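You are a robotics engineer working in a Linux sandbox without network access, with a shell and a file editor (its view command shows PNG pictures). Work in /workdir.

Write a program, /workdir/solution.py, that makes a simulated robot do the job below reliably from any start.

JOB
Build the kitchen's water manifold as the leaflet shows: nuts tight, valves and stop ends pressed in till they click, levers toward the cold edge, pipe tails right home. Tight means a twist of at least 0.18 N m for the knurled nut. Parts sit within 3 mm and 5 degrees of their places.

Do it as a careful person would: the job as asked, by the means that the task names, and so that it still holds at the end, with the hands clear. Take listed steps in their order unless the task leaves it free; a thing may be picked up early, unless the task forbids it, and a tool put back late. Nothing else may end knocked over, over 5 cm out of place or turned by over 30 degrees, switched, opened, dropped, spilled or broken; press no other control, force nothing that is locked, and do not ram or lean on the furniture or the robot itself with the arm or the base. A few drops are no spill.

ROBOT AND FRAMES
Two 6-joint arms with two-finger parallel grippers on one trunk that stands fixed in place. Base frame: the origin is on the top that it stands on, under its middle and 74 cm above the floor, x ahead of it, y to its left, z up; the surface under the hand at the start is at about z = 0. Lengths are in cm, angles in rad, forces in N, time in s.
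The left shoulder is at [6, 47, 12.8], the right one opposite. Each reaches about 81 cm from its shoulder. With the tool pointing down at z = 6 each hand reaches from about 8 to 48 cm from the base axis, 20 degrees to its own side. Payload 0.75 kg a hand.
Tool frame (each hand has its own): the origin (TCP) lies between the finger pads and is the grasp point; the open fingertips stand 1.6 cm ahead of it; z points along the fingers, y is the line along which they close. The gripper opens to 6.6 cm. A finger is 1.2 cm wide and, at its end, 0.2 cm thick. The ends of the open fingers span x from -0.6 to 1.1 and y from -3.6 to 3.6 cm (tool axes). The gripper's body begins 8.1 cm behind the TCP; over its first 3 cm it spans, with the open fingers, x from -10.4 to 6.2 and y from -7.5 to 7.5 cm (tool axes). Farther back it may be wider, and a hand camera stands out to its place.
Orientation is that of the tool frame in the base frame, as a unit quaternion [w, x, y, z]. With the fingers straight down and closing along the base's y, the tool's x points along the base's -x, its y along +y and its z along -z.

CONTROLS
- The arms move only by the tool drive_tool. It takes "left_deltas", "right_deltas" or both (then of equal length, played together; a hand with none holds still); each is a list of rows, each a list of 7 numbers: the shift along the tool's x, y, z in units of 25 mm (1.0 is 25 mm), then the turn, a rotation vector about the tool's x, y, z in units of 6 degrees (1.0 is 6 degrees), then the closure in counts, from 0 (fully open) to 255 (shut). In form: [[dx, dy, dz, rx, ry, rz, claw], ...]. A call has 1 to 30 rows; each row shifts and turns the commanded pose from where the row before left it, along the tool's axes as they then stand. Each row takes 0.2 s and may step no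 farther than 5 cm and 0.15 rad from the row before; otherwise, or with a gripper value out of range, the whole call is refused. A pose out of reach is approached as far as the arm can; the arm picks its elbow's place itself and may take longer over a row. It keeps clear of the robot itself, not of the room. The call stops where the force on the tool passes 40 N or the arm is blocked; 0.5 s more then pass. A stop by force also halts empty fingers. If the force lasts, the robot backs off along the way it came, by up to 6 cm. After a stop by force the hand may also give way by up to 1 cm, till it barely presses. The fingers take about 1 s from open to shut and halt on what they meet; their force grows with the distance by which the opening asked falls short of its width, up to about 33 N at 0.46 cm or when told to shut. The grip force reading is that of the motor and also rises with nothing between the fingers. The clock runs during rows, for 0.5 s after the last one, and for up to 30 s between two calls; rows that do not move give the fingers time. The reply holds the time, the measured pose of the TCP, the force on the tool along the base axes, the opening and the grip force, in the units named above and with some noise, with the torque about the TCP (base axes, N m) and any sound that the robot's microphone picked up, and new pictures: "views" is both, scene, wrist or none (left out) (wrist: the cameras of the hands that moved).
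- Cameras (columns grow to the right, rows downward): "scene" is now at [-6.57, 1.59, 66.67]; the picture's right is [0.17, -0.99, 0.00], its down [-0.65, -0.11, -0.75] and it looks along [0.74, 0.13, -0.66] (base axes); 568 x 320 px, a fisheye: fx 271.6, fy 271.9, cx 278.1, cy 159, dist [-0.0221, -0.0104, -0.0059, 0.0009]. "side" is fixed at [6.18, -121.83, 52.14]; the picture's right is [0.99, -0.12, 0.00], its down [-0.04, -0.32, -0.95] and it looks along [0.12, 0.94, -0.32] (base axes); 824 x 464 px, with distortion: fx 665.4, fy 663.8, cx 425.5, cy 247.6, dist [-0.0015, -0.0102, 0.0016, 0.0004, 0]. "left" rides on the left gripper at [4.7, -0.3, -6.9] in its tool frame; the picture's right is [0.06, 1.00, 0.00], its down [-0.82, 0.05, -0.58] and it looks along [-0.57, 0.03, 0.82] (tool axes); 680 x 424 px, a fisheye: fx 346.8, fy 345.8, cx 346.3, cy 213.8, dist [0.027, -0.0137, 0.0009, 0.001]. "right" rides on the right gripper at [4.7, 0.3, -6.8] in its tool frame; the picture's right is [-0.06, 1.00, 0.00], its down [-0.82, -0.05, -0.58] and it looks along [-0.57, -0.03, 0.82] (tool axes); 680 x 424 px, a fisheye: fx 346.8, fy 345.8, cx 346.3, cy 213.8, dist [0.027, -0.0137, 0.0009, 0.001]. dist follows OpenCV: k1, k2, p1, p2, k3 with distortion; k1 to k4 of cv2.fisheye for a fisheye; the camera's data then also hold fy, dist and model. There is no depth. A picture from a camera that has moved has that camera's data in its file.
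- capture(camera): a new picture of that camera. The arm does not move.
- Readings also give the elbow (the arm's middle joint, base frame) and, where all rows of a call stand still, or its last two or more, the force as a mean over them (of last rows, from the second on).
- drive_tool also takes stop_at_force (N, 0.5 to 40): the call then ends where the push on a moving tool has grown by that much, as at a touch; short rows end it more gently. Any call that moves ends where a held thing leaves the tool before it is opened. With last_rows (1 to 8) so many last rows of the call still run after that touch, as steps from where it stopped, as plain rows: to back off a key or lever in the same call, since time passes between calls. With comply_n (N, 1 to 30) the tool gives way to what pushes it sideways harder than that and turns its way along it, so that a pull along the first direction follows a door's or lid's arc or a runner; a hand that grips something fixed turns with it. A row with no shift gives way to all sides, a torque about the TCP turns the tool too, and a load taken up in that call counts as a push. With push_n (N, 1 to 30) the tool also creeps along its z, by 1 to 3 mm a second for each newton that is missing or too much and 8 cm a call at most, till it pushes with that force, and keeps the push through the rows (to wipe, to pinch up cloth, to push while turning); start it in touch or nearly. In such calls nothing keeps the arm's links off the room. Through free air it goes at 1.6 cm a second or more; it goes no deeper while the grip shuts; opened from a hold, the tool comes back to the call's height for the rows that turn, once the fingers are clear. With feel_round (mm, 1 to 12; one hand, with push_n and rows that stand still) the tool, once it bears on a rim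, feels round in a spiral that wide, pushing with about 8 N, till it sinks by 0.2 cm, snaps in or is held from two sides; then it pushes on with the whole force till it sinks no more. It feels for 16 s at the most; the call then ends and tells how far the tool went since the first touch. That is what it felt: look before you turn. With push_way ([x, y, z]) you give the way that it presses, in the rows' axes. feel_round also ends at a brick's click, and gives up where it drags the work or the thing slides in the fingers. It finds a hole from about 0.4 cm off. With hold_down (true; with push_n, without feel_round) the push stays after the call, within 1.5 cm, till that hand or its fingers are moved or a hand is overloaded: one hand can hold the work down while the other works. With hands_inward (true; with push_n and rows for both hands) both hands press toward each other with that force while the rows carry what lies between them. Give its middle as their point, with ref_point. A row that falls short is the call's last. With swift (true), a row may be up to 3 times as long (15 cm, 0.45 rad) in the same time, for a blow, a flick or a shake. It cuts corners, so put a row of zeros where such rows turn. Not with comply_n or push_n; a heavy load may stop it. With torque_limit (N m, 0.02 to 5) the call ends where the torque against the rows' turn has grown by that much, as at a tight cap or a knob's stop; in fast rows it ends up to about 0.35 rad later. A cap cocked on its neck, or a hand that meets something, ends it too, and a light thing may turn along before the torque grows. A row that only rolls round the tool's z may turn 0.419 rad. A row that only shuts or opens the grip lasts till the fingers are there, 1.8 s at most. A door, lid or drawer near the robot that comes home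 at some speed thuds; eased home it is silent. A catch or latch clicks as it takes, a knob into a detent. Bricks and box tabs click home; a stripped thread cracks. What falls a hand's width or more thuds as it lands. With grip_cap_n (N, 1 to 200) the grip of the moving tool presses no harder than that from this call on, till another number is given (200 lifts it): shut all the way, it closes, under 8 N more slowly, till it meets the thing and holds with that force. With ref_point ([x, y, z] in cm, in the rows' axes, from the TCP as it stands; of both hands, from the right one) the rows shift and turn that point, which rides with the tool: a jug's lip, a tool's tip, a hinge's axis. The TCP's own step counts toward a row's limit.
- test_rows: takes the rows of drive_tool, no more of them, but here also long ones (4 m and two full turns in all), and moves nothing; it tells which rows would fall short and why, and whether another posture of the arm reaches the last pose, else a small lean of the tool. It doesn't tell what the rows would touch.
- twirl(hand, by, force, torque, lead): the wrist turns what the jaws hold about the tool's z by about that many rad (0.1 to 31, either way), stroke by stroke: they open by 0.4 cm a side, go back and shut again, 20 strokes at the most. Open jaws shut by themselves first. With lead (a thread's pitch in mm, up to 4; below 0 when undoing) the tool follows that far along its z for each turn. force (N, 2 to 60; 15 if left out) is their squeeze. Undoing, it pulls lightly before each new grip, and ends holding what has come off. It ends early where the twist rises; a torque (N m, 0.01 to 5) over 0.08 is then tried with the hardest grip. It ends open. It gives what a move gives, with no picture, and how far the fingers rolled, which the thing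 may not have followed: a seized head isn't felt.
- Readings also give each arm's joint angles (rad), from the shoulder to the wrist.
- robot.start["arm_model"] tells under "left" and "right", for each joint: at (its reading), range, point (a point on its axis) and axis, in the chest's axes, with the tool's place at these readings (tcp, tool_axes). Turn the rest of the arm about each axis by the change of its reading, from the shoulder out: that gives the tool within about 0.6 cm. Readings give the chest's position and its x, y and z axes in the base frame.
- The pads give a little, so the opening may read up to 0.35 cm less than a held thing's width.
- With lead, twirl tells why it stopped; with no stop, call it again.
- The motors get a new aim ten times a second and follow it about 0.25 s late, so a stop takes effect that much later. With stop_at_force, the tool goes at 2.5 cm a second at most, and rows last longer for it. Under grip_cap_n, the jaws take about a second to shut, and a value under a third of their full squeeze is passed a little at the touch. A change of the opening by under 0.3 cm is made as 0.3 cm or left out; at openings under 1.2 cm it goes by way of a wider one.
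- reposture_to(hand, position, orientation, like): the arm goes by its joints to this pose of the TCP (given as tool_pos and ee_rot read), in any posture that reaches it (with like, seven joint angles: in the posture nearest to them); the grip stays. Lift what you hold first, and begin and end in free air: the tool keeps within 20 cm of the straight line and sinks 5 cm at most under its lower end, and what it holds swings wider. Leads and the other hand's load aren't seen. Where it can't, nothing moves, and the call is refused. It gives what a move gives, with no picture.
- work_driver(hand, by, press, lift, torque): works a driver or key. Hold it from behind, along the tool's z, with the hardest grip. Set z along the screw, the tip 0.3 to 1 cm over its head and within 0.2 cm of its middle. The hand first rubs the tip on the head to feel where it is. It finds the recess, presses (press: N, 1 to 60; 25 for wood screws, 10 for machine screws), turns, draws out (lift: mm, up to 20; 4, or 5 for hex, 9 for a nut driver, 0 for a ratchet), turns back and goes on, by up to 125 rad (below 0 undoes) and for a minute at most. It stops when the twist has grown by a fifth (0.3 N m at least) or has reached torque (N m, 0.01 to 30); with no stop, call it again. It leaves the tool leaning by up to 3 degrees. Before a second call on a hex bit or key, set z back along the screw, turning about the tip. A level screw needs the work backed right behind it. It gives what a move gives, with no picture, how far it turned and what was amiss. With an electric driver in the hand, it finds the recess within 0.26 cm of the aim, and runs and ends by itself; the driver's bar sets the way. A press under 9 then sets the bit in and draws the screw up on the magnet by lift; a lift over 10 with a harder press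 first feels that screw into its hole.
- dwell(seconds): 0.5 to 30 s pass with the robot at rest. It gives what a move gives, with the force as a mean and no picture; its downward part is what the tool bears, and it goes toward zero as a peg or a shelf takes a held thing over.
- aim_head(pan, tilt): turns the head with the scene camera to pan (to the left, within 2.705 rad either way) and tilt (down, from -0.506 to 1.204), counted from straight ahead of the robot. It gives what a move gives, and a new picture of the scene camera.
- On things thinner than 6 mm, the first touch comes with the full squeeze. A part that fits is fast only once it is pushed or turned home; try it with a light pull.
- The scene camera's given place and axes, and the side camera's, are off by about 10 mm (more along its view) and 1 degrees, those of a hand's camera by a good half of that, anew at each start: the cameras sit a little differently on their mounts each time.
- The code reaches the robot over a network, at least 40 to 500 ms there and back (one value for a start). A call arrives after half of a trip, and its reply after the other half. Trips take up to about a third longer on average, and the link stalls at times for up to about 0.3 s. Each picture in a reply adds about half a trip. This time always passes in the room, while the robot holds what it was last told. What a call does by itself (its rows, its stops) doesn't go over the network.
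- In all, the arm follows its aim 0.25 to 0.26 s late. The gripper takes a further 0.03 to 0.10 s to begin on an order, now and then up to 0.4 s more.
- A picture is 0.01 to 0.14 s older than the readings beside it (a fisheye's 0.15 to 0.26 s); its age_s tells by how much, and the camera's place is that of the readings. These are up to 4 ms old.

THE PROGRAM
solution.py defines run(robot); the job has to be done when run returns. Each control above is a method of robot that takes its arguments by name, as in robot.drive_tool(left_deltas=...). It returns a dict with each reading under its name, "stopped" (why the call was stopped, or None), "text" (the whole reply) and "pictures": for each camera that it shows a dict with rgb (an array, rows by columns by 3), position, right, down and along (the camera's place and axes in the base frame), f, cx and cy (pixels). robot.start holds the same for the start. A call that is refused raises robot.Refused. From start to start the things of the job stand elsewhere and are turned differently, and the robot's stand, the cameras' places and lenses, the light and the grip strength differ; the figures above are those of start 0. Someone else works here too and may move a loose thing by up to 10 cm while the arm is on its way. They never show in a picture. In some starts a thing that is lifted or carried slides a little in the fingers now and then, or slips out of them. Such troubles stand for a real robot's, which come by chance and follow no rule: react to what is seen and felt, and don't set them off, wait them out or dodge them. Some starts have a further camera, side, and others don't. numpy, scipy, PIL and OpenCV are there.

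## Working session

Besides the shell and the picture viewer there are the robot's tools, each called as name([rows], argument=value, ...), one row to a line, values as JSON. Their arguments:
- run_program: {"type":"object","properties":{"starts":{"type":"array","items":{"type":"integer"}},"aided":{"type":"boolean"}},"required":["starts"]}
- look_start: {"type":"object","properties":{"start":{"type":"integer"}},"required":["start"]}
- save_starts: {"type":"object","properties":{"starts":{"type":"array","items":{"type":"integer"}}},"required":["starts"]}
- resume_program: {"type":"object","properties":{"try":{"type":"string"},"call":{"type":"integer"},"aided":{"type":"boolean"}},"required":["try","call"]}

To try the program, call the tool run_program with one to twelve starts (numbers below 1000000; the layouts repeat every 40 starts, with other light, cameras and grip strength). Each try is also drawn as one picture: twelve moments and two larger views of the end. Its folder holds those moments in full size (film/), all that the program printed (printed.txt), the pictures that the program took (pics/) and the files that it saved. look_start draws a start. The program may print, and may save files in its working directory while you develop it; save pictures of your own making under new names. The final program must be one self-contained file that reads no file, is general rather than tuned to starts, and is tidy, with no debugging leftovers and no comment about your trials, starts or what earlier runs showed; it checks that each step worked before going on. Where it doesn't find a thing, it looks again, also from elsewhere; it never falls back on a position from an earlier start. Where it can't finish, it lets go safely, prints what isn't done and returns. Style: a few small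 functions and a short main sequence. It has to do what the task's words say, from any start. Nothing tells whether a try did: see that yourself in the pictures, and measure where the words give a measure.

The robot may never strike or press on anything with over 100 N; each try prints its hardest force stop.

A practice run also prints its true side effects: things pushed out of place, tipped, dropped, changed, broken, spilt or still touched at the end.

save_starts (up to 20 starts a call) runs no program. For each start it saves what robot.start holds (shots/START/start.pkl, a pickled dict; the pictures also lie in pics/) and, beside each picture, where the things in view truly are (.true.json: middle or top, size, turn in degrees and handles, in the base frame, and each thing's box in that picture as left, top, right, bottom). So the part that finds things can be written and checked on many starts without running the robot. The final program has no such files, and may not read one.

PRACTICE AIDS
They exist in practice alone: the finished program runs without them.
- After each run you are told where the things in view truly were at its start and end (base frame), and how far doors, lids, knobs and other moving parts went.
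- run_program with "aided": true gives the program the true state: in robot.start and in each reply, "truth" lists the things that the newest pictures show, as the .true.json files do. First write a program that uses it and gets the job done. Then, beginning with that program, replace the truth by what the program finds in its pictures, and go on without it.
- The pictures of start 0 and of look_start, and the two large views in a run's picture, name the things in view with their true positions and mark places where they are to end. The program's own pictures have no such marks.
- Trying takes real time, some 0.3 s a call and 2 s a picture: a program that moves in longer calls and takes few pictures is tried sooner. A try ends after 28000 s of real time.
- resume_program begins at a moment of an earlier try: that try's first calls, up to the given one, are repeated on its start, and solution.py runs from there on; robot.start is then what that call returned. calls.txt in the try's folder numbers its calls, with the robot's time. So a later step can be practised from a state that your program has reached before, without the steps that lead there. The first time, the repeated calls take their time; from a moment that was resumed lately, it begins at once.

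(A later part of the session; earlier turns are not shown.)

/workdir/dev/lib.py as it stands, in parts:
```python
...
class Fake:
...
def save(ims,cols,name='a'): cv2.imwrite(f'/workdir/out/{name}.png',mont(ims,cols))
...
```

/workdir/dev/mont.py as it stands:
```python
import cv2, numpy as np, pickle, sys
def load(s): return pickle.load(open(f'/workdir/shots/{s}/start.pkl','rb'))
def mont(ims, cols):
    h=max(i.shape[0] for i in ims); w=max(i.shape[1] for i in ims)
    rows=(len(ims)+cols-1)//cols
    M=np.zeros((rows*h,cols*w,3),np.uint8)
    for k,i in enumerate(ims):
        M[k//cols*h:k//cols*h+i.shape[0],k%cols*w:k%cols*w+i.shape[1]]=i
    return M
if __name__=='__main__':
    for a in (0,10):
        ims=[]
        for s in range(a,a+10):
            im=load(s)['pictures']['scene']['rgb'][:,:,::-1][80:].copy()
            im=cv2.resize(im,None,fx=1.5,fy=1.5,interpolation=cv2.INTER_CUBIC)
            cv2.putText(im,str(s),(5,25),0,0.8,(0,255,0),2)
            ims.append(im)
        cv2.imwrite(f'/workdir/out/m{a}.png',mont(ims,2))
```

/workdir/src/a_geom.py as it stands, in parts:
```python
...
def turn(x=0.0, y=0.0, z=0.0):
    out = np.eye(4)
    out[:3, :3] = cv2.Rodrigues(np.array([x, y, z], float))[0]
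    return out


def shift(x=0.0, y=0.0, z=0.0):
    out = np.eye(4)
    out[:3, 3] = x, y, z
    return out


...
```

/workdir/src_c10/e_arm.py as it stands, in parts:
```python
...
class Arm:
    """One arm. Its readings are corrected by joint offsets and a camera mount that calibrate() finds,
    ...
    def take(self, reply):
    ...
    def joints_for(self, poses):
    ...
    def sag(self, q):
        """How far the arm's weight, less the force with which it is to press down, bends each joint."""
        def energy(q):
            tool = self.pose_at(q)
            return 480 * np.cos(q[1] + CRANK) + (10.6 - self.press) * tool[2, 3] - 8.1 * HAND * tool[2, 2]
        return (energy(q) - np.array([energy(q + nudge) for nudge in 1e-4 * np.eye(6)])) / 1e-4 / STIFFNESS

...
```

```bash
cd /workdir && awk '$1>=468 && $1<=545' runs/031_start194/notes.txt | grep -v -E "cand|travel" | sed -E 's/ +/ /g; s/\[ /[/g' | cut -c1-150; cat dev/t48.py
```

```text
468 STOP stopped in row 3 (left hand): the torque grew by the amount asked; the [41.97 -0.23 6.38]
468 stroke [-0.14 0.44 -0.27] -0.11 2.3 True 3.91
471 flank [0.12 0.19 0.01]
473 flank [0.13 0.07 -0.09]
477 stroke [0. 0.42 -0.25] 0.05 2.3 False 5.6
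479 flank [0.21 0.13 -0.16]
481 flank [0.34 0.05 0.38]
482 settle [0.17 -0.05 0.59] [0.1 0.84 -0.42 -0.09 0.58 0.59] [0. 0. 0. 0. 0. 0.]
485 settle [0.05 -0.03 0.08] [-0.01 -0.19 0.5 -0.09 -0.23 -0.1 ] [0.06 0.84 -0.25 -0.05 0.35 0.35]
486 flank [0.02 -0.08 0.33]
487 settle [0.08 0.09 0.05] [-0.01 -0.19 0.5 0.31 -0.51 -0.1 ] [0.06 0.84 -0.25 -0.05 0.35 0.35]
490 settle [-0.47 -0.06 -0.61] [-0.24 -0.59 -0.02 -0.49 -0.4 -0.22] [0.06 0.66 -0.25 0.13 0.35 0.29]
493 settle [-0.37 -0.09 -0.65] [-0.24 -0.65 0.1 -0.49 -0.34 0.07] [-0.08 0.07 -0.26 -0.16 0.11 0.16]
496 settle [-0.17 -0.08 -0.63] [-0.24 -0.59 -0.13 0.08 0.18 -0.22] [-0.23 -0.58 -0.2 -0.46 -0.1 0.21]
499 MISHAP the left arm does not get to its place
499 checkpoint 4 t=896 cpu=105
503 plan nut 0.56 left lean 7.68 [42.11 -0.67 4.35] False
505 held 0.21 98 [0. 0.42 -0.12 -0.25 0.04 0.13]
505 locate plate 0.81 491 [-0.25 -0.02 1.95 -0.19 0.42 -0. ] [-0.17 0.41]
507 held 0.23 95 [-0.07 -0.34 -0.13 0.49 0. 0.14]
507 locate plate 0.76 454 [-0.19 0.06 -0.16 -0.02 -0.02 -0.13] [-0.02 -0.02]
508 settle [0.02 -0.06 -0.1 ] [-0. -0.43 0.52 -0.11 -0.32 0.42] [0. 0. 0. 0. 0. 0.]
509 lower 0.0 [0.22 0.09 -0.25 -0.17 0.06 1.17] [9.4 -13.1 1.7] 
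510 lower 0.0 [0.23 -0.03 -0.28 -0.06 0.03 0.77] [8.3 -8.6 2.7] 
511 lower 0.0 [0.33 0.21 -0.3 -0.05 0.06 0.35] [2.2 -2.9 3.2] 
512 lower 0.0 [0.33 0.21 -0.33 -0.03 0.05 0.04] [3.7 -4.5 3. ] 
513 lower 0.0 [0.31 0.44 -0.24 -0.06 0.05 -0.12] [3.9 -4.7 4.1] 
514 lower 0.0 [0.44 0.34 -0.41 -0.01 0.02 -0.3 ] [2.8 -4.9 4. ] 
515 lower 0.0 [0.32 0.44 -0.42 -0.04 0.02 -0.39] [2.6 -3.8 3.3] 
516 lower 0.0 [0.43 0.56 -0.44 -0.06 0.04 -0.58] [1.4 -2.8 3. ] 
517 lower 0.0 [0.42 0.57 -0.29 -0.03 0.01 -0.76] [2.3 -2.4 3.9] 
518 lower 0.0 [0.42 0.57 -0.2 0.01 0.02 -0.91] [-0.4 -0.6 3.3] 
521 held 0.28 84 [0.03 36.65 -0.17 0.12 -0.04 0.41]
521 MISHAP the nut has slid in the fingers
521 checkpoint 4 t=931 cpu=123
525 plan nut 1.57 left lean 31.6 [42.03 0.13 4.22] False
529 held 0.23 74 [-0.03 23.86 0.12 -0.83 -0.02 0.1 ]
529 MISHAP the nut has slid in the fingers
529 checkpoint 4 t=955 cpu=129
533 plan nut 9.0 left lean True True False
539 plan nut 5.9 left lean 78.83 [22. 0. 22.] True
542 spot nut 0.33 43 [-0.12 -0.06 -1.51 0.48 -0.77 0.04]
542 MISHAP the nut is not where it was
542 checkpoint 4 t=986 cpu=137
from lib import *
# t48.py RUN side a b : corrected pose relative to first, per call
run,side=sys.argv[1:3]; log=pickle.load(open(f'/workdir/runs/{run}/log.pkl','rb')); cal=pickle.load(open(f'/workdir/runs/{run}/cal.pkl','rb'))
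a=Arm(Fake(log[0][2]),side); a.offsets,a.mount=cal[side]
for c in range(int(sys.argv[3]),int(sys.argv[4])+1):
    n,kw,r=log[c]; a.take(r); rows=kw.get(side+'_deltas')
    print(c,n[:3],len(rows) if rows else '-',a.pose[:3,3],'ax',a.pose[:2,2]/DEG,'q',(a.joints/DEG).round(1),'F',a.force.round(0),'%.2f'%a.twist,a.opening,(r['stopped'] or '')[:18])
```

```bash
cd /workdir && export OMP_NUM_THREADS=1; timeout 100 python3 dev/t48.py 031_start194 left 296 366 | cut -c1-170
```

```text
296 dri 2 [41.94 -0.3   7.18] ax [ 3.37 -6.33] q [  51.3   50.4   39.9    3.2   83.  -160.8] F [-13.  16.  -3.] 0.02 3.42 
297 rep - [42.33 -0.04  7.3 ] ax [ 2.65 -6.95] q [  50.6   50.5   39.5    4.1   83.3 -162.1] F [ 1. -3.  1.] 0.00 3.42 
298 rep - [42.09 -0.37  6.45] ax [ 2.71 -5.77] q [  51.2   52.    38.2    3.4   83.9 -160.8] F [-13.  16.  -3.] -0.00 3.42 
299 rep - [41.94 -0.44  6.43] ax [ 2.68 -5.53] q [  51.4   52.3   37.6    3.2   84.4 -160.6] F [-0. -1.  3.] -0.01 3.42 
300 rep - [42.21 -0.12  6.35] ax [ 2.02 -5.91] q [  50.7   51.9   38.4    4.    84.  -161.9] F [ 14. -20.   1.] 0.01 3.42 
301 rep - [42.09 -0.29  6.69] ax [ 2.89 -5.59] q [  51.2   51.8   37.9    3.1   84.4 -160.9] F [-12.  16.  -2.] 0.04 3.42 
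302 rep - [41.88 -0.44  6.69] ax [ 2.77 -5.2 ] q [  51.6   52.4   36.8    2.8   85.3 -160.5] F [-14.  17.  -3.] 0.02 3.42 
303 dri 2 [41.85 -0.41  6.71] ax [ 2.69 -5.06] q [  51.6   52.5   36.7    2.8   85.6 -160.5] F [-0.  2. -1.] -0.02 3.42 
304 dri 30 [41.85 -0.4   6.97] ax [ 3.   -4.83] q [51.7 52.5 36.2  2.5 86.1 58.1] F [ 5. -6.  3.] 0.00 3.42 
305 dri 14 [41.84 -0.46  6.89] ax [ 2.85 -4.96] q [ 51.7  52.5  36.3   2.7  85.9 160.3] F [ 7. -8.  4.] -0.02 3.42 
306 dri 1 [41.72 -0.24  5.75] ax [ 2.38 -4.62] q [ 51.6  52.5  38.4   2.8  84.4 160.1] F [ 16. -20.   0.] 0.01 3.42 
307 rep - [41.45 -0.44  5.4 ] ax [ 3.16 -4.2 ] q [ 52.2  52.3  39.4   1.9  83.4 161.2] F [ 3. -3.  3.] -0.04 3.42 
308 rep - [41.83 -0.34  6.23] ax [ 2.84 -4.79] q [ 51.6  52.3  37.9   2.5  84.5 160.7] F [-1.  2. -5.] 0.03 3.42 
309 rep - [42.02 -0.37  6.6 ] ax [ 2.75 -5.29] q [ 51.4  52.3  37.3   3.   84.8 160.3] F [ 1. -3. -5.] 0.03 3.42 
310 dri 2 [42.06 -0.41  7.27] ax [ 2.95 -5.59] q [ 51.3  52.3  36.1   3.   85.8 160.3] F [ 3. -3.  1.] -0.04 3.42 
311 dri 1 [42.05 -0.33  7.07] ax [ 2.84 -5.35] q [ 51.3  52.2  36.5   3.   85.6 160.2] F [ 12. -16.   2.] 0.03 3.42 
312 rep - [41.46 -0.45  5.55] ax [ 3.27 -4.26] q [ 52.2  52.2  39.3   1.9  83.5 161.6] F [ 4. -4.  3.] -0.03 3.42 
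313 rep - [41.82 -0.41  6.45] ax [ 3.05 -5.09] q [ 51.7  52.1  37.9   2.5  84.5 160.6] F [ 2. -4. -4.] -0.01 3.42 
314 rep - [42.06 -0.33  6.93] ax [ 2.89 -5.68] q [ 51.3  51.8  37.5   3.2  84.8 160.2] F [ 3. -6. -5.] -0.01 3.42 
315 rep - [41.5  -0.51  5.81] ax [ 3.62 -4.54] q [ 52.2  51.8  39.7   1.8  83.  161.2] F [ 3. -3.  5.] -0.05 3.42 
316 rep - [41.9  -0.41  6.56] ax [ 3.16 -5.32] q [ 51.6  51.8  38.2   2.7  84.2 160.5] F [-0. -0. -5.] 0.01 3.42 
317 rep - [41.96 -0.28  6.71] ax [ 2.83 -5.36] q [ 51.4  51.8  38.    2.9  84.5 160.3] F [-1. -0. -6.] 0.04 3.42 
318 dri 2 [41.84 -0.16  6.31] ax [ 2.62 -5.07] q [ 51.4  51.8  38.8   2.9  84.2 160.3] F [-0. -0. -3.] 0.04 3.42 
319 dri 1 [41.85 -0.18  6.34] ax [ 2.65 -5.22] q [ 51.4  51.7  38.8   2.9  84.1 160.3] F [ 1. -1. -1.] -0.00 3.42 
320 rep - [41.6  -0.53  6.83] ax [ 4.18 -5.34] q [ 52.2  50.6  40.1   1.8  82.9 161.6] F [ 11. -13.  -1.] -0.03 3.46 
321 rep - [41.94 -0.55  7.62] ax [ 3.85 -6.11] q [ 51.7  50.9  38.1   2.6  84.2 160.5] F [-14.  16.  -2.] -0.00 3.42 
322 rep - [42.03 -0.45  7.57] ax [ 3.75 -6.04] q [ 51.5  51.   38.    2.7  84.3 160.3] F [ 3. -5.  4.] 0.04 3.42 
323 rep - [41.62 -0.56  6.7 ] ax [ 3.85 -5.4 ] q [ 52.1  51.   39.7   2.1  83.1 161.4] F [ 12. -16.   2.] -0.02 3.42 
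324 rep - [41.87 -0.41  6.7 ] ax [ 3.09 -5.41] q [ 51.6  51.7  38.2   2.8  84.2 160.4] F [-12.  16.  -2.] 0.03 3.42 
325 rep - [41.97 -0.33  6.61] ax [ 3.08 -5.4 ] q [ 51.4  51.8  38.2   2.8  84.2 160.3] F [ 3. -5.  4.] -0.02 3.42 
326 dri 2 [42.   -0.19  6.53] ax [ 2.67 -5.38] q [ 51.3  51.8  38.4   3.   84.3 160.1] F [ 7. -8.  2.] 0.02 3.42 
327 dri 2 [42.02 -0.13  6.28] ax [ 2.81 -5.2 ] q [ 51.2  51.7  38.9   2.9  83.9 160.1] F [ 11. -14.   6.] 0.03 2.3 
328 dri 1 [42.02 -0.13  6.27] ax [ 2.83 -5.36] q [ 51.2  51.5  39.4   3.   83.4 160. ] F [ 12. -16.   8.] 0.03 2.3 
329 dri 30 [41.95 -0.27  6.25] ax [ 2.51 -5.79] q [ 51.2  51.6  39.3   3.5  83.4 106.2] F [-6.  8. -1.] -0.02 2.24 stopped in row 9 (
330 rep - [41.94 -0.28  6.24] ax [ 2.47 -5.69] q [ 51.2  51.6  39.3   3.5  83.4 106.4] F [-0.  1.  7.] -0.03 2.24 
331 dri 2 [41.95 -0.27  6.25] ax [ 2.47 -5.69] q [ 51.2  51.6  39.3   3.5  83.4 106.4] F [-1.  2. -5.] 0.01 2.24 
332 dri 2 [41.96 -0.28  6.28] ax [ 2.61 -5.74] q [ 51.2  51.6  39.3   3.5  83.4 106.1] F [-2.  3. -3.] 0.04 3.46 
333 dri 1 [42.22 -0.39  7.16] ax [ 3.42 -6.1 ] q [ 51.2  51.5  37.7   3.   84.2 106.1] F [-10.  14.  -3.] 0.02 3.46 
334 rep - [42.45 -0.04  6.66] ax [ 2.23 -6.58] q [ 50.4  51.6  38.6   4.3  83.7 106.9] F [ 14. -17.   2.] -0.05 3.46 
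335 rep - [42.2  -0.34  7.02] ax [ 2.86 -6.24] q [ 51.   51.7  37.7   3.5  84.3 106. ] F [-13.  17.  -4.] 0.05 3.46 
336 rep - [42.04 -0.53  6.89] ax [ 3.08 -5.75] q [ 51.4  52.1  37.    3.   84.8 105.8] F [-14.  17.  -3.] 0.05 3.46 
337 rep - [42.45  0.06  6.1 ] ax [ 2.05 -6.17] q [ 50.4  51.9  39.1   4.3  83.3 107.1] F [ 15. -18.   0.] -0.03 3.46 
338 rep - [42.15 -0.23  6.23] ax [ 2.82 -5.63] q [ 51.1  51.8  38.9   3.3  83.5 106.3] F [-9. 12. -4.] 0.01 3.46 
339 rep - [42.1  -0.33  6.68] ax [ 2.84 -5.75] q [ 51.2  52.   37.8   3.2  84.3 105.8] F [-13.  17.  -2.] 0.01 3.46 
340 dri 2 [42.09 -0.37  6.8 ] ax [ 2.69 -5.69] q [ 51.2  52.   37.4   3.2  84.7 105.8] F [-10.  12.  -3.] -0.01 3.46 
341 dri 8 [42.02 -0.36  6.52] ax [ 2.64 -5.63] q [ 51.2  52.   37.9   3.4  84.3 160.3] F [-3.  2. -2.] -0.04 3.46 
342 dri 2 [42.06 -0.33  6.5 ] ax [ 2.76 -5.69] q [ 51.2  52.   38.    3.3  84.2 160.8] F [ 6. -7.  2.] 0.01 2.37 
343 dri 1 [42.06 -0.33  6.49] ax [ 2.96 -5.83] q [ 51.2  51.7  38.5   3.3  83.7 161. ] F [ 4. -3.  2.] -0.02 2.37 
344 dri 30 [42.06  0.01  6.31] ax [ 2.5  -5.28] q [ 51.   51.6  39.1   3.1  84.  -57.9] F [-1.  4.  0.] 0.07 2.3 
345 dri 14 [42.03 -0.09  6.34] ax [ 2.3  -5.51] q [ 51.1  51.8  38.8   3.4  84.  -63.8] F [-10.  11.  -3.] 0.02 2.3 stopped in row 3 (
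346 rep - [42.02 -0.1   6.33] ax [ 2.32 -5.5 ] q [ 51.1  51.8  38.8   3.4  84.  -63.6] F [-1.  1.  6.] -0.03 2.3 
347 dri 2 [42.04 -0.09  6.34] ax [ 2.31 -5.5 ] q [ 51.1  51.8  38.8   3.4  84.  -63.7] F [ 6. -7. -2.] 0.04 2.3 
348 dri 2 [42.04 -0.09  6.35] ax [ 2.47 -5.54] q [ 51.1  51.8  38.8   3.4  84.  -63.7] F [ 7. -8. -0.] -0.04 3.42 
349 dri 1 [41.99 -0.51  7.1 ] ax [ 3.19 -5.9 ] q [ 51.5  51.7  37.5   3.   84.6 -63.7] F [-11.  15.  -3.] -0.01 3.42 
350 rep - [42.42 -0.26  6.79] ax [ 2.67 -6.59] q [ 50.7  51.8  38.    3.8  83.8 -64.7] F [ 13. -17.   2.] -0.01 3.42 
351 rep - [42.21 -0.54  7.06] ax [ 2.86 -6.23] q [ 51.2  52.3  36.4   3.4  84.9 -64.1] F [-13.  16.  -3.] -0.00 3.42 
352 rep - [42.07 -0.69  6.91] ax [ 3.41 -5.78] q [ 51.6  52.6  36.2   2.7  85.  -63.2] F [-13.  17.  -3.] 0.00 3.42 
353 rep - [42.37 -0.19  6.3 ] ax [ 2.16 -6.21] q [ 50.6  52.2  38.    4.   83.9 -65.1] F [ 16. -20.   1.] 0.03 3.42 
354 rep - [42.18 -0.47  6.66] ax [ 2.7  -6.19] q [ 51.1  52.1  37.5   3.6  84.2 -64.1] F [-12.  14.  -3.] -0.04 3.42 
355 rep - [42.03 -0.55  6.81] ax [ 2.8  -6.13] q [ 51.3  52.1  37.2   3.4  84.5 -63.8] F [-4.  6. -0.] -0.04 3.42 
356 rep - [42.32 -0.18  6.37] ax [ 2.33 -5.86] q [ 50.8  52.2  38.    3.7  84.1 -64.9] F [ 14. -18.   2.] 0.00 3.42 
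357 rep - [42.03 -0.43  6.52] ax [ 2.82 -5.72] q [ 51.3  52.1  37.7   3.2  84.2 -63.9] F [-3.  4.  1.] -0.00 3.42 
358 rep - [41.94 -0.53  6.61] ax [ 2.69 -5.28] q [ 51.5  52.8  36.2   2.9  85.5 -63.5] F [-13.  16.  -3.] -0.01 3.42 
359 dri 2 [41.93 -0.54  6.74] ax [ 2.63 -5.18] q [ 51.5  53.   35.7   2.9  86.  -63.5] F [-6.  6. -1.] 0.00 3.42 
360 dri 30 [41.97 -0.56  6.78] ax [ 2.8  -5.15] q [ 51.6  53.   35.5   2.8  86.  152.7] F [ 6. -7.  2.] 0.00 3.42 
361 dri 1 [41.94 -0.56  6.53] ax [ 2.72 -5.3 ] q [ 51.6  53.   36.    2.9  85.5 160. ] F [-3.  4. -1.] -0.01 3.42 
362 dri 2 [42.07 -0.43  6.52] ax [ 2.72 -5.13] q [ 51.4  53.   36.    2.8  85.7 160.4] F [-9. 12. -0.] -0.06 2.3 
363 dri 1 [42.06 -0.44  6.51] ax [ 2.88 -5.11] q [ 51.4  52.8  36.4   2.8  85.3 160.3] F [ 10. -13.  14.] -0.00 2.3 
364 dri 30 [42.1   0.01  6.24] ax [ 2.1  -4.15] q [ 51.1  53.4  35.7   2.8  86.8 -58.6] F [-3.  7.  9.] 0.05 2.3 
365 dri 14 [42.02 -0.12  6.23] ax [ 2.17 -4.5 ] q [ 51.2  53.3  36.    2.9  86.3 -64.7] F [-12.  15.  -3.] 0.03 2.3 stopped in row 3 (
366 rep - [42.04 -0.13  6.22] ax [ 2.2  -4.49] q [ 51.2  53.3  36.    2.9  86.3 -64. ] F [-2.  3.  5.] 0.11 2.27 
```

```bash
cd /workdir && ls -d src*; for d in src_c6 src_c9 src_c10; do echo == $d; grep -n -A24 "def settle" $d/e_arm.py | grep -E "away|hook|def settle|\"\"\"|ready"; done; grep -n "UP" src/a_geom.py; sed -n 1,74p src/a_geom.py
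```

```text
src
src_c10
src_c4
src_c5
src_c6
src_c7
src_c9
src_old
== src_c6
151:    def settle(self, goal, way, tolerance, point=(0, 0, 0)):
152-        """Brings a point of the tool exactly to its place, with each joint ready to go on along the way."""
154-        away = q - self.joints_for(shift(*way) @ goal)
161-            hook = HOOK * np.where(abs(away) > 0.2 * DEG, np.sign(away), np.where(self.lead > 0, -1, 1))
162-            self.trim = self.trim + (q - self.joints) * (self.lead * hook < -0.5 * HOOK)
163-            self.follow(self.path([self.pose_at(q + hook)], 1.5) + [q + share * hook for share in np.linspace(1, 0, 8)])
166-        """How far the hand is rolled in the sense that tightens."""
170-        """Rolls the hand about its own axis to this angle, the other joints staying as they are."""
175-        """Turns the command a little about the hand's axis."""
== src_c9
154:    def settle(self, goal, way, tolerance, point=(0, 0, 0)):
155-        """Brings a point of the tool exactly to its place, with each joint ready to go on along the way."""
159-        away = q - self.joints_for(shift(*way) @ goal)
166-            hook = HOOK * np.where(abs(away) > 0.2 * DEG, np.sign(away), np.where(self.lead > 0, -1, 1))
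167-            self.trim = np.clip(self.trim + (q - self.joints) * (self.lead * hook < -0.5 * HOOK), -MOST_TRIM, MOST_TRIM)
168-            self.follow(self.path([self.pose_at(q + hook)], 1.5) + [q + share * hook for share in np.linspace(1, 0, 8)])
173-        """How far the hand is rolled in the sense that tightens."""
177-        """Rolls the hand to this angle, keeping a point of the tool where it is."""
== src_c10
179:    def settle(self, goal, way, tolerance, point=(0, 0, 0), slack=0.3):
180-        """Brings a point of the tool to its place, within the tolerance across the way and the slack along it,
181-        with each joint ready to go on against the way."""
185-        away = q - self.joints_for(shift(*way) @ goal)
192-            hook = HOOK * np.where(abs(away) > 0.2 * DEG, np.sign(away), np.where(self.lead > 0, -1, 1))
193-            shortfall = (q - self.joints) * (self.lead * hook < -0.5 * HOOK)
196-                self.glide(q + share * hook)
201-        """How far the hand is rolled in the sense that tightens."""
14:UP = np.array([0.0, 0.0, 1.0])
"""Builds the water manifold of the leaflet. Lengths in cm, poses as 4 x 4 matrices in the base frame."""
from collections import namedtuple
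from contextlib import suppress
from functools import cache, cached_property
from itertools import islice, product

import cv2
import numpy as np
from numpy.linalg import inv, norm
from scipy.spatial import ConvexHull
from scipy.spatial.transform import Rotation

DEG = np.pi / 180
UP = np.array([0.0, 0.0, 1.0])


class Mishap(Exception):
    """A step did not go as planned."""


# ---------------------------------------------------------------- poses

def turn(x=0.0, y=0.0, z=0.0):
    out = np.eye(4)
    out[:3, :3] = cv2.Rodrigues(np.array([x, y, z], float))[0]
    return out


def shift(x=0.0, y=0.0, z=0.0):
    out = np.eye(4)
    out[:3, 3] = x, y, z
    return out


def step(six):
    """The pose given by a rotation vector and a shift."""
    return shift(*six[3:]) @ turn(*six[:3])


def gap(a, b):
    """The step that leads from pose a to pose b, in a's axes."""
    d = inv(a) @ b
    return np.r_[Rotation.from_matrix(d[:3, :3]).as_rotvec(), d[:3, 3]]


def apply(pose, points):
    return np.asarray(points, float) @ pose[:3, :3].T + pose[:3, 3]


def unit(v):
    return v / (norm(v, axis=-1, keepdims=True) + 1e-12)


def heading(v):
    return np.arctan2(v[1], v[0])


def turns(every, span=360):
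    return np.arange(0, span, every) * DEG


def improve(misses, x, spread, slack):
    """One robust least-squares step for x, which is expected within spread of 0; also the data's certainty."""
    now = misses(x)
    slopes = np.array([misses(x + 1e-4 * nudge) - now for nudge in np.eye(len(x))]).T / 1e-4
    weights = 1 / (4 * (slack ** 2 + now ** 2))
    certainty = slopes.T @ (slopes * weights[:, None])
    return x - np.linalg.solve(certainty + np.diag(spread ** -2.0), slopes.T @ (now * weights) + x / spread ** 2), certainty


def hand_pose(point, azimuth, lean=0.0):
    """A tool at the point with its fingers down, leaning so that they point toward the azimuth."""
    return shift(*point) @ turn(z=azimuth) @ turn(y=np.pi - lean)
```

```bash
cd /workdir && for d in src_c7 src_c9 src_c10 src; do echo == $d; grep -n "settle(" $d/*.py | grep -v "def " | cut -c1-170; done; sed -n 154,171p src_c9/e_arm.py; grep -n -B3 -A22 "def settle" dev/e10.py | head -70
```

```text
== src_c7
src_c7/f_calib.py:29:        settle(x)
src_c7/j_moves.py:80:    arm.settle(shift(*2.5 * way) @ tool, way, 0.12)
src_c7/j_moves.py:200:        arm.settle(shift(z=entry + 0.7) @ goal, UP, 0.08, inv(arm.hold)[:3, 3])
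src_c7/k_job.py:79:            arm.settle(post(), UP, 0.12)
src_c7/k_job.py:118:    arm.settle(shift(z=proud + 0.8) @ goal, UP, 0.1, tip)
== src_c9
src_c9/f_calib.py:29:        settle(x)
src_c9/j_moves.py:96:    arm.settle(shift(*2.5 * way) @ tool, way, 0.12)
src_c9/j_moves.py:222:        arm.settle(shift(z=entry + 0.7) @ goal, UP, 0.08, inv(arm.hold)[:3, 3])
src_c9/k_job.py:81:            arm.settle(post(), UP, 0.12)
src_c9/k_job.py:118:    arm.settle(shift(z=proud + 0.8) @ goal, UP, 0.1, tip)
== src_c10
src_c10/f_calib.py:29:        settle(x)
src_c10/j_moves.py:96:    arm.settle(shift(*2.5 * way) @ tool, way, 0.12)
src_c10/j_moves.py:244:        arm.settle(shift(z=entry + 0.7) @ goal, UP, 0.08, inv(arm.hold)[:3, 3])
src_c10/k_job.py:77:        arm.settle(post, UP, 0.1, slack=0.1)
src_c10/k_job.py:130:    arm.settle(shift(z=proud + 0.8) @ goal, UP, 0.1, tip)
== src
src/f_calib.py:29:        settle(x)
src/j_moves.py:100:    arm.settle(shift(*2.5 * way) @ tool, way, 0.12)
src/j_moves.py:258:        arm.settle(shift(z=entry + 0.7) @ goal, UP, 0.08, inv(arm.hold)[:3, 3])
src/k_job.py:77:        arm.settle(post, UP, 0.1, slack=0.1)
src/k_job.py:130:    arm.settle(shift(z=proud + 0.8) @ goal, UP, 0.1, tip)
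    def settle(self, goal, way, tolerance, point=(0, 0, 0)):
        """Brings a point of the tool exactly to its place, with each joint ready to go on along the way."""
        if self.room(goal, self.held) < -OVERREACH:
            raise Mishap(f"the {self.side} arm does not reach its place")
        q = self.joints_for(goal)
        away = q - self.joints_for(shift(*way) @ goal)
        self.follow(self.path([goal], 1.2))
        for _ in range(4):
            miss = apply(self.pose, point) - apply(goal, point)
            note("  settle", miss, (q - self.joints) / DEG, self.trim / DEG)
            if norm(np.cross(miss, way)) < tolerance and norm(miss) < 0.3:
                break
            hook = HOOK * np.where(abs(away) > 0.2 * DEG, np.sign(away), np.where(self.lead > 0, -1, 1))
            self.trim = np.clip(self.trim + (q - self.joints) * (self.lead * hook < -0.5 * HOOK), -MOST_TRIM, MOST_TRIM)
            self.follow(self.path([self.pose_at(q + hook)], 1.5) + [q + share * hook for share in np.linspace(1, 0, 8)])
        if norm(apply(self.pose, point) - apply(goal, point)) > 0.8:
            raise Mishap(f"the {self.side} arm does not get to its place")

199-            return
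200-    raise Mishap("the nut does not get tight")
201-''')
202:sub('''def settle(self, goal, way, tolerance, point=(0, 0, 0)):
203:        """Brings a point of the tool exactly to its place, with each joint ready to go on along the way."""''','''def settle(self, goal, way, tolerance, point=(0, 0, 0), slack=0.3):
204-        """Brings a point of the tool to its place, within the tolerance across the way and the slack along it,
205-        with each joint ready to go on against the way."""''')
206-sub('norm(miss) < 0.3:','abs(miss @ way) < slack:')
```

```bash
cd /workdir && export OMP_NUM_THREADS=1; grep -n -E "plan (red|blue)" runs/031_start176/notes.txt | head -3; awk '$1>=560 && $1<=600' runs/031_start176/notes.txt | grep -v -E "cand|travel" | sed -E 's/ +/ /g; s/\[ /[/g' | cut -c1-150
```

```text
529:753 plan blue valve 0.48 right lean 8.38 [36.67  2.26  4.23] False
571:798 plan blue valve 0.48 right lean 7.99 [31.99  3.62  4.17] False
619:848 plan blue valve 3.71 right lean 44.34 [22.  0. 22.] True
567 SURVEY missing {}
567 checkpoint 4 t=1008 cpu=175
567 plan nut 0.02 right lean 0.32 [38.99 -2.71 4.45] False
570 spot nut 0.73 46 [0.37 0.35 0.01 -0.08 0.12 0.01]
572 settle [0.04 0.08 -0.04] [-0.02 -0.37 0.56 0.1 -0.27 0.42] [0. 0. 0. 0. 0. 0.]
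575 gripped 2.4 [0.05 -0.14 -0.24 -0.07 0.12 0. ] [-0.01 -0.3 -0.22 -0.07 -0.01 0.14]
577 pull 0.02 [-8.2 -8.7 -21.7]
578 pull 0.03 [-6.7 -9.4 -21. ]
581 flank [0.11 0.39 -0.4 ]
582 settle [0.06 0.07 0.19] [0.01 0.45 -0.35 0.06 0.59 0.01] [0. 0. 0. 0. 0. 0.]
585 settle [0.01 0.08 0.07] [0.01 -0.7 1.37 -0.06 -1.24 0.18] [0.01 0.45 -0.21 0.03 0.36 0. ]
586 flank [0.06 0.11 0.13]
587 flank [0.1 0.19 0.2 ]
588 settle [-0.04 -0.06 -0.39] [0.04 -0.35 -0.09 -0.06 -0.01 0.2 ] [0.01 0.45 -0.21 0.03 0.36 0. ]
591 settle [0.01 0.02 0.11] [0.04 -0.24 0.54 -0.06 -0.58 -0.08] [0.01 0.1 -0.21 0.03 0.36 0. ]
594 settle [-0.01 0.01 0.05] [-0.08 -0.07 0.25 0.23 -0.13 0.03] [0.03 -0.14 0.11 -0. 0. -0.05]
595 flank [0.03 0.06 0.08]
599 STOP stopped in row 6 (right hand): the torque grew by the amount asked; th [39.02 -2.61 6.74]
599 stroke [0.03 0.1 -0.02] -0.28 2.3 True 4.41
```

```bash
cd /workdir && export OMP_NUM_THREADS=1; awk '$1>=753 && $1<=798' runs/031_start176/notes.txt | grep -v -E "cand|travel" | sed -E 's/ +/ /g; s/\[ /[/g' | cut -c1-130 | head -40;  timeout 100 python3 dev/t48.py 031_start176 right 757 786 | cut -c1-140
```

```text
753 locate plate 0.72 572 [-0.08 0.15 0.05 0.03 -0.01 0.02] [0.03 -0.01]
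753 RESULT nut 10.8 0 0.7 48 [-0.13 -0.08 -0.05 0.02 0.02 0.13]
753 checkpoint 6 t=1380 cpu=182
753 plan blue valve 0.48 right lean 8.38 [36.67 2.26 4.23] False
759 spot blue valve 0.71 79 [-0.6 0.98 -4.08 -0.05 0.03 0.1 ]
759 lever 0.5 0.04
761 settle [-0. 0.06 0.1 ] [-0.12 0.27 -0.14 0.11 0.26 0.02] [0. 0. 0. 0. 0. 0.]
764 gripped 2.5 [-0. -0.17 -0.13 0.19 0.05 0.06] [-0.01 0.09 -0.13 0.23 0.02 0.09]
768 held 0.7 217 [-0.38 2.58 -0.37 0.19 -0.01 0.21]
768 lever 0.42 2.77
768 locate plate 0.78 467 [0.33 0.27 -0.3 0.02 -0.05 0.06] [0.02 -0.05]
768 mouth 0.7 35 [-0.01 0.02 -0. ]
770 held 0.76 213 [-0.11 0.46 -0.15 0.02 0. -0.04]
770 lever 0.69 0.6
770 locate plate 0.68 488 [0.22 0. -0.03 0.05 0. 0.01] [0.05 0. ]
770 mouth 0.68 17 [-0.03 0.01 0. ]
771 settle [0.23 0.2 0.97] [0.02 0.91 0.07 0.05 0.44 -0.12] [0. 0. 0. 0. 0. 0.]
774 settle [-0.1 -0.12 -0.21] [0.02 -0.13 -0.1 -0.01 -0.19 0.1 ] [0.01 0.91 0.04 0.03 0.26 -0.07]
777 settle [-0.03 0.03 -0.02] [-0.04 0.22 -0.45 0.05 0.32 -0.12] [0.02 0.78 -0.02 0.03 0.15 -0.01]
778 lower 0.0 [0.33 -0.13 -0.2 -0.03 0.09 1.25] [10.7 19.4 3.6] 
779 lower 0.0 [-0.13 0.02 -0.1 -0.08 -0.01 1.03] [11.3 18.5 7.7] 
780 lower 0.0 [-0.33 -0.08 -0.11 -0.06 -0.01 0.98] [10.2 19. 9.6] 
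781 lower 8.0 [-0.34 -0.08 -0.11 -0.07 -0. 0.93] [1.4 0.5 9.8] 
782 lower 12.0 [-0.08 -0.08 -0.01 -0.04 0.05 0.56] [-1.2 -2.5 9.4] 
783 lower 12.0 [-0.07 -0.07 -0.03 -0.04 0.01 0.42] [8.8 14.7 21. ] 
784 lower 12.0 [-0.13 0.02 -0.03 -0.06 0.02 0.42] [6. 10.5 18.2] 
785 held 0.75 218 [-0.07 0.95 0.17 0.01 -0. -0.04]
785 lever 0.71 -0.34
786 poke 19.0 [-0.01 -0.04 0.39] [6. 9.7 19.3] False held
787 poke 22.0 [-0.01 -0.04 0.38] [-5.5 -10.1 15.1] False held
788 poke 25.0 [-0.01 -0.04 0.37] [1. 1. 20.2] False held
789 poke 28.0 [-0.04 -0.06 -0.04] [-7.3 -13.9 16.4] True held
793 locate plate 0.82 643 [-0.17 0.18 -0.02 -0.06 -0.03 0.1 ] [-0.05 -0.03]
793 lever 0.64 0.11
793 RESULT blue valve -7.2 -4.0 0.85 99 [0.26 0.75 0.78 -0.09 0.04 0.16]
793 cold edge 0 [0. 0. 0.] 0.3
798 locate plate 0.77 834 [0.39 -0.26 0.47 0.03 0.12 -0.18] [0.03 0.11]
798 lever 0.53 -0.15
798 RESULT blue valve -7.2 -4.0 0.77 134 [-0.46 0.58 -0.52 -0.08 -0.09 0.23]
798 checkpoint 7 t=1468 cpu=197
757 dri 2 [ 34.18 -52.23  27.06] ax [-0.56  0.06] q [ -9.6 -12.6  96.   -2.   95.4  -7.7] F [2. 0. 2.] -0.02 5.12 
758 rep - [ 34.22 -52.24  27.05] ax [-0.44 -0.06] q [ -9.6 -12.6  96.   -2.   95.2  -7.7] F [1. 0. 3.] -0.03 5.12 
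759 dri 23 [ 31.83 -17.41  15.56] ax [-2.49  3.78] q [47.5  7.4 95.3  2.7 74.6 96.4] F [-7. -8. -2.] 0.06 5.12 
760 dri 2 [ 31.89 -17.24  15.59] ax [-2.45  4.14] q [47.5  7.5 95.1  2.9 74.4 96.4] F [-4. -5. -1.] 0.00 3.62 
761 dri 6 [ 31.3  -16.89   9.06] ax [-3.06  3.45] q [ 48.5  11.5 102.7   3.2  63.6 100.2] F [3. 2. 5.] 0.05 3.62 
762 dri 5 [ 31.32 -16.77   6.61] ax [-3.23  3.27] q [ 48.6  13.9 104.5   3.4  59.7 100. ] F [3. 2. 5.] -0.01 3.62 
763 dri 1 [ 31.2  -16.78   6.41] ax [-3.28  3.16] q [ 48.7  14.  104.8   3.4  59.4 100. ] F [2. 1. 4.] -0.00 3.62 
764 dri 2 [ 31.15 -16.76   6.39] ax [-3.44  3.37] q [ 48.7  14.  104.8   3.6  59.4  99.8] F [1. 1. 8.] 0.01 2.5 
765 dri 5 [ 31.19 -16.71   8.94] ax [-3.47  3.14] q [ 48.7  12.  102.2   3.4  64.  100.4] F [-0. -2. -6.] -0.00 2.5 
766 rep - [ 31.2  -16.7    9.04] ax [-3.42  3.24] q [ 48.7  11.9 102.2   3.4  64.  100.4] F [ 0.  0. -5.] -0.02 2.5 
767 dri 30 [33.37 -5.4  14.38] ax [3.62 3.78] q [ 57.9  25.6  70.8  -2.9  76.7 -54.8] F [ -8. -13.  -4.] -0.05 2.5 
768 dri 19 [34.71  1.22 15.73] ax [7.49 4.49] q [  61.6   39.7   44.5   -6.2   86.3 -146.2] F [-4. -7. -2.] -0.04 2.5 
769 dri 3 [36.29  2.09 14.45] ax [5.16 3.25] q [  60.2   48.7   30.2   -4.8   93.8 -144.1] F [-11. -19.  -7.] 0.03 2.5 
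770 dri 5 [36.29  2.16 11.88] ax [4.89 2.75] q [  60.2   48.2   36.    -4.7   89.2 -144. ] F [13. 24.  3.] 0.02 2.5 
771 dri 1 [36.37  2.29 12.85] ax [5.14 3.43] q [  60.2   48.2   34.2   -4.6   90.2 -143.2] F [-1. -2.  2.] 0.05 2.5 
772 rep - [35.75  2.47 12.13] ax [5.67 2.27] q [  61.1   48.4   35.3   -5.7   89.8 -144.5] F [10. 17.  4.] -0.02 2.5 
773 rep - [36.02  2.23 11.81] ax [4.69 2.01] q [  60.5   49.    34.7   -4.9   90.5 -143.8] F [-13. -22.  -6.] 0.01 2.5 
774 rep - [36.13  2.11 11.69] ax [4.12 1.97] q [  60.2   49.2   34.4   -4.5   90.8 -143.4] F [-12. -20.  -5.] 0.02 2.5 
775 rep - [35.75  2.49 11.39] ax [5.27 1.96] q [  61.1   48.7   36.    -5.5   89.1 -144.7] F [14. 23.  4.] -0.03 2.5 
776 rep - [36.06  2.32 12.05] ax [5.   2.28] q [  60.6   48.7   34.7   -5.    90.2 -143.6] F [ -8. -13.  -3.] 0.06 2.5 
777 rep - [36.16  2.23 11.87] ax [4.53 2.28] q [  60.3   48.9   34.7   -4.6   90.3 -143.2] F [-12. -21.  -6.] 0.05 2.5 
778 rep - [36.21  2.13 10.98] ax [4.24 1.98] q [  60.2   49.    36.1   -4.5   89.2 -143.1] F [11. 19.  4.] -0.04 2.5 
779 rep - [36.26  2.18 10.77] ax [4.51 2.39] q [  60.2   48.4   37.8   -4.5   87.6 -143.1] F [11. 18.  8.] 0.00 2.5 
780 rep - [36.25  2.17 10.71] ax [4.47 2.61] q [  60.2   48.    38.7   -4.5   87.  -143.1] F [10. 19. 10.] 0.02 2.5 
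781 dri 2 [36.26  2.16 10.66] ax [4.47 2.62] q [  60.1   48.    38.7   -4.4   86.9 -143.1] F [ 1.  0. 10.] 0.04 2.5 
782 dri 2 [36.23  2.14 10.29] ax [4.4  2.37] q [  60.2   48.3   38.8   -4.5   86.8 -143.1] F [-1. -2.  9.] 0.01 2.5 
783 dri 2 [36.24  2.17 10.16] ax [4.4  2.37] q [  60.2   48.2   39.3   -4.5   86.4 -143.1] F [ 9. 15. 21.] 0.00 2.5 
784 dri 2 [36.24  2.16 10.16] ax [4.51 2.4 ] q [  60.2   48.2   39.3   -4.5   86.4 -143.1] F [ 6. 10. 18.] -0.00 2.5 
785 dri 2 [36.24  2.16 10.16] ax [4.51 2.4 ] q [  60.2   48.2   39.3   -4.5   86.4 -143.1] F [ 6. 10. 16.] 0.04 2.5 
786 dri 2 [36.22  2.16 10.14] ax [4.43 2.26] q [  60.2   48.2   39.3   -4.5   86.4 -143.1] F [ 6. 10. 19.] 0.01 2.5 
```

```bash
cd /workdir && cat > dev/t51.py <<'EOF'
from lib import *
import matplotlib; matplotlib.use('Agg'); import matplotlib.pyplot as plt
R=[]
for k,d in enumerate(sorted(glob.glob('/workdir/runs/03[01]_*'))):
    log=pickle.load(open(d+'/log.pkl','rb')); arms={s:Arm(Fake(log[0][2]),s) for s in ('left','right')}
    for c in range(1,len(log)):
        n,kw,r=log[c]
        if n=='reposture_to' and not r['stopped'] and log[c-1][0]!='capture':
            a=arms[kw['hand']]; w,x,y,z=kw['orientation']; T=shift(*kw['position'])@turn(*Rotation.from_quat([x,y,z,w]).as_rotvec())
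            qc=a.joints_for(T); a.take(log[c-1][2]); q0=a.joints; a.take(r); q=a.joints
            R.append([k,a.sign,c,*qc,*q0,*q,*a.sag(q),r['time']-log[c-1][2]['time']])
    del log
R=np.array(R); np.save('/workdir/out/rep.npy',R); print(R.shape)
EOF
export OMP_NUM_THREADS=1; timeout 500 python3 dev/t51.py
```

```text
Traceback (most recent call last):
  File "/workdir/dev/t51.py", line 2, in <module>
    import matplotlib; matplotlib.use('Agg'); import matplotlib.pyplot as plt
    ^^^^^^^^^^^^^^^^^
ModuleNotFoundError: No module named 'matplotlib'
```

```bash
cd /workdir && sed -i '/matplotlib/d' dev/t51.py && export OMP_NUM_THREADS=1; timeout 500 python3 dev/t51.py; cat > dev/t52.py <<'EOF'
import numpy as np
np.set_printoptions(precision=2,suppress=True,linewidth=200)
R=np.load('/workdir/out/rep.npy'); D=np.pi/180
qc,q0,q,sag=R[:,3:9]/D,R[:,9:15]/D,R[:,15:21]/D,R[:,21:27]/D
lag=qc+sag-q; mv=q-q0
print('time',np.percentile(R[:,27],[10,50,90]))
for j in range(6):
    print('joint',j+1)
    edges=np.percentile(sag[:,j],[0,20,40,60,80,100]) if j in(1,2,4) else [-9,9]
    for a,b in zip(edges,edges[1:]):
        m=(sag[:,j]>=a)&(sag[:,j]<=b); s=''
        for sg in 1,-1:
            k=m&(sg*mv[:,j]>.25); s+='  dir%+d n=%4d lag %s'%(sg,k.sum(),np.percentile(lag[k,j],[10,50,90]))
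        k=m&(abs(mv[:,j])<.1); print('  sag %.2f..%.2f'%(a,b),s,' stuck',k.sum(),np.percentile(lag[k,j],[2,10,90,98]))
EOF
python3 dev/t52.py
```

```text
(11863, 28)
time [0.8 0.9 1.2]
joint 1
  sag -9.00..9.00   dir+1 n=2057 lag [0.06 0.18 0.4 ]  dir-1 n=2068 lag [-0.39 -0.19 -0.07]  stuck 5791 [-0.32 -0.17  0.18  0.29]
joint 2
  sag -0.45..0.85   dir+1 n= 168 lag [0.45 0.73 1.02]  dir-1 n= 205 lag [-1.17 -0.96 -0.79]  stuck 1486 [-1.17 -0.98  0.59  0.82]
  sag 0.85..1.46   dir+1 n= 545 lag [0.89 1.13 1.47]  dir-1 n= 406 lag [-1.14 -0.96 -0.81]  stuck 727 [-1.33 -1.04  1.42  1.62]
  sag 1.46..1.72   dir+1 n= 292 lag [1.   1.4  1.76]  dir-1 n= 206 lag [-1.3  -0.94 -0.72]  stuck 1070 [-1.69 -1.07  1.53  1.79]
  sag 1.72..1.91   dir+1 n= 251 lag [1.22 1.53 1.92]  dir-1 n= 240 lag [-1.2  -0.75  0.99]  stuck 1155 [-1.69 -1.02  1.59  1.91]
  sag 1.91..2.14   dir+1 n= 324 lag [1.26 1.56 1.96]  dir-1 n= 352 lag [-1.22 -0.5   1.38]  stuck 898 [-1.32 -0.99  1.81  2.12]
joint 3
  sag 0.32..0.45   dir+1 n= 746 lag [0.36 0.58 0.92]  dir-1 n= 726 lag [-0.54 -0.35 -0.16]  stuck 369 [-0.66 -0.46  0.62  0.85]
  sag 0.45..0.48   dir+1 n= 780 lag [0.21 0.57 0.92]  dir-1 n= 720 lag [-0.6  -0.36 -0.1 ]  stuck 345 [-0.98 -0.34  0.79  1.07]
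  sag 0.48..0.49   dir+1 n= 627 lag [0.3  0.64 1.04]  dir-1 n= 436 lag [-0.58 -0.28 -0.01]  stuck 841 [-0.56 -0.29  0.6   0.9 ]
  sag 0.49..0.50   dir+1 n= 704 lag [0.24 0.63 1.05]  dir-1 n= 481 lag [-0.64 -0.3   0.05]  stuck 629 [-0.66 -0.4   0.56  0.86]
  sag 0.50..0.55   dir+1 n=1072 lag [0.26 0.71 1.21]  dir-1 n= 655 lag [-0.67 -0.26  0.15]  stuck 293 [-1.02 -0.69  0.83  1.16]
joint 4
  sag -9.00..9.00   dir+1 n=2257 lag [-0.05  0.17  0.41]  dir-1 n=2107 lag [-0.38 -0.14  0.07]  stuck 5862 [-0.34 -0.17  0.21  0.37]
joint 5
  sag -0.31..-0.01   dir+1 n= 626 lag [-0.13  0.1   0.35]  dir-1 n= 855 lag [-0.61 -0.3  -0.  ]  stuck 535 [-0.94 -0.41  0.28  0.46]
  sag -0.01..0.00   dir+1 n= 594 lag [-0.11  0.15  0.36]  dir-1 n= 849 lag [-0.54 -0.3  -0.04]  stuck 524 [-0.79 -0.36  0.25  0.46]
  sag 0.00..0.03   dir+1 n= 433 lag [-0.11  0.15  0.39]  dir-1 n= 842 lag [-0.52 -0.22  0.07]  stuck 631 [-0.72 -0.36  0.28  0.49]
  sag 0.03..0.06   dir+1 n= 602 lag [-0.1   0.19  0.5 ]  dir-1 n= 775 lag [-0.61 -0.24  0.1 ]  stuck 616 [-0.56 -0.31  0.33  0.62]
  sag 0.06..0.36   dir+1 n= 591 lag [-0.15  0.15  0.48]  dir-1 n=1125 lag [-0.65 -0.26  0.13]  stuck 312 [-0.79 -0.38  0.55  0.77]
joint 6
  sag -9.00..9.00   dir+1 n=2392 lag [-0.01  0.24  0.48]  dir-1 n=2505 lag [-0.4  -0.15  0.09]  stuck 5073 [-0.41 -0.22  0.35  0.53]
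```

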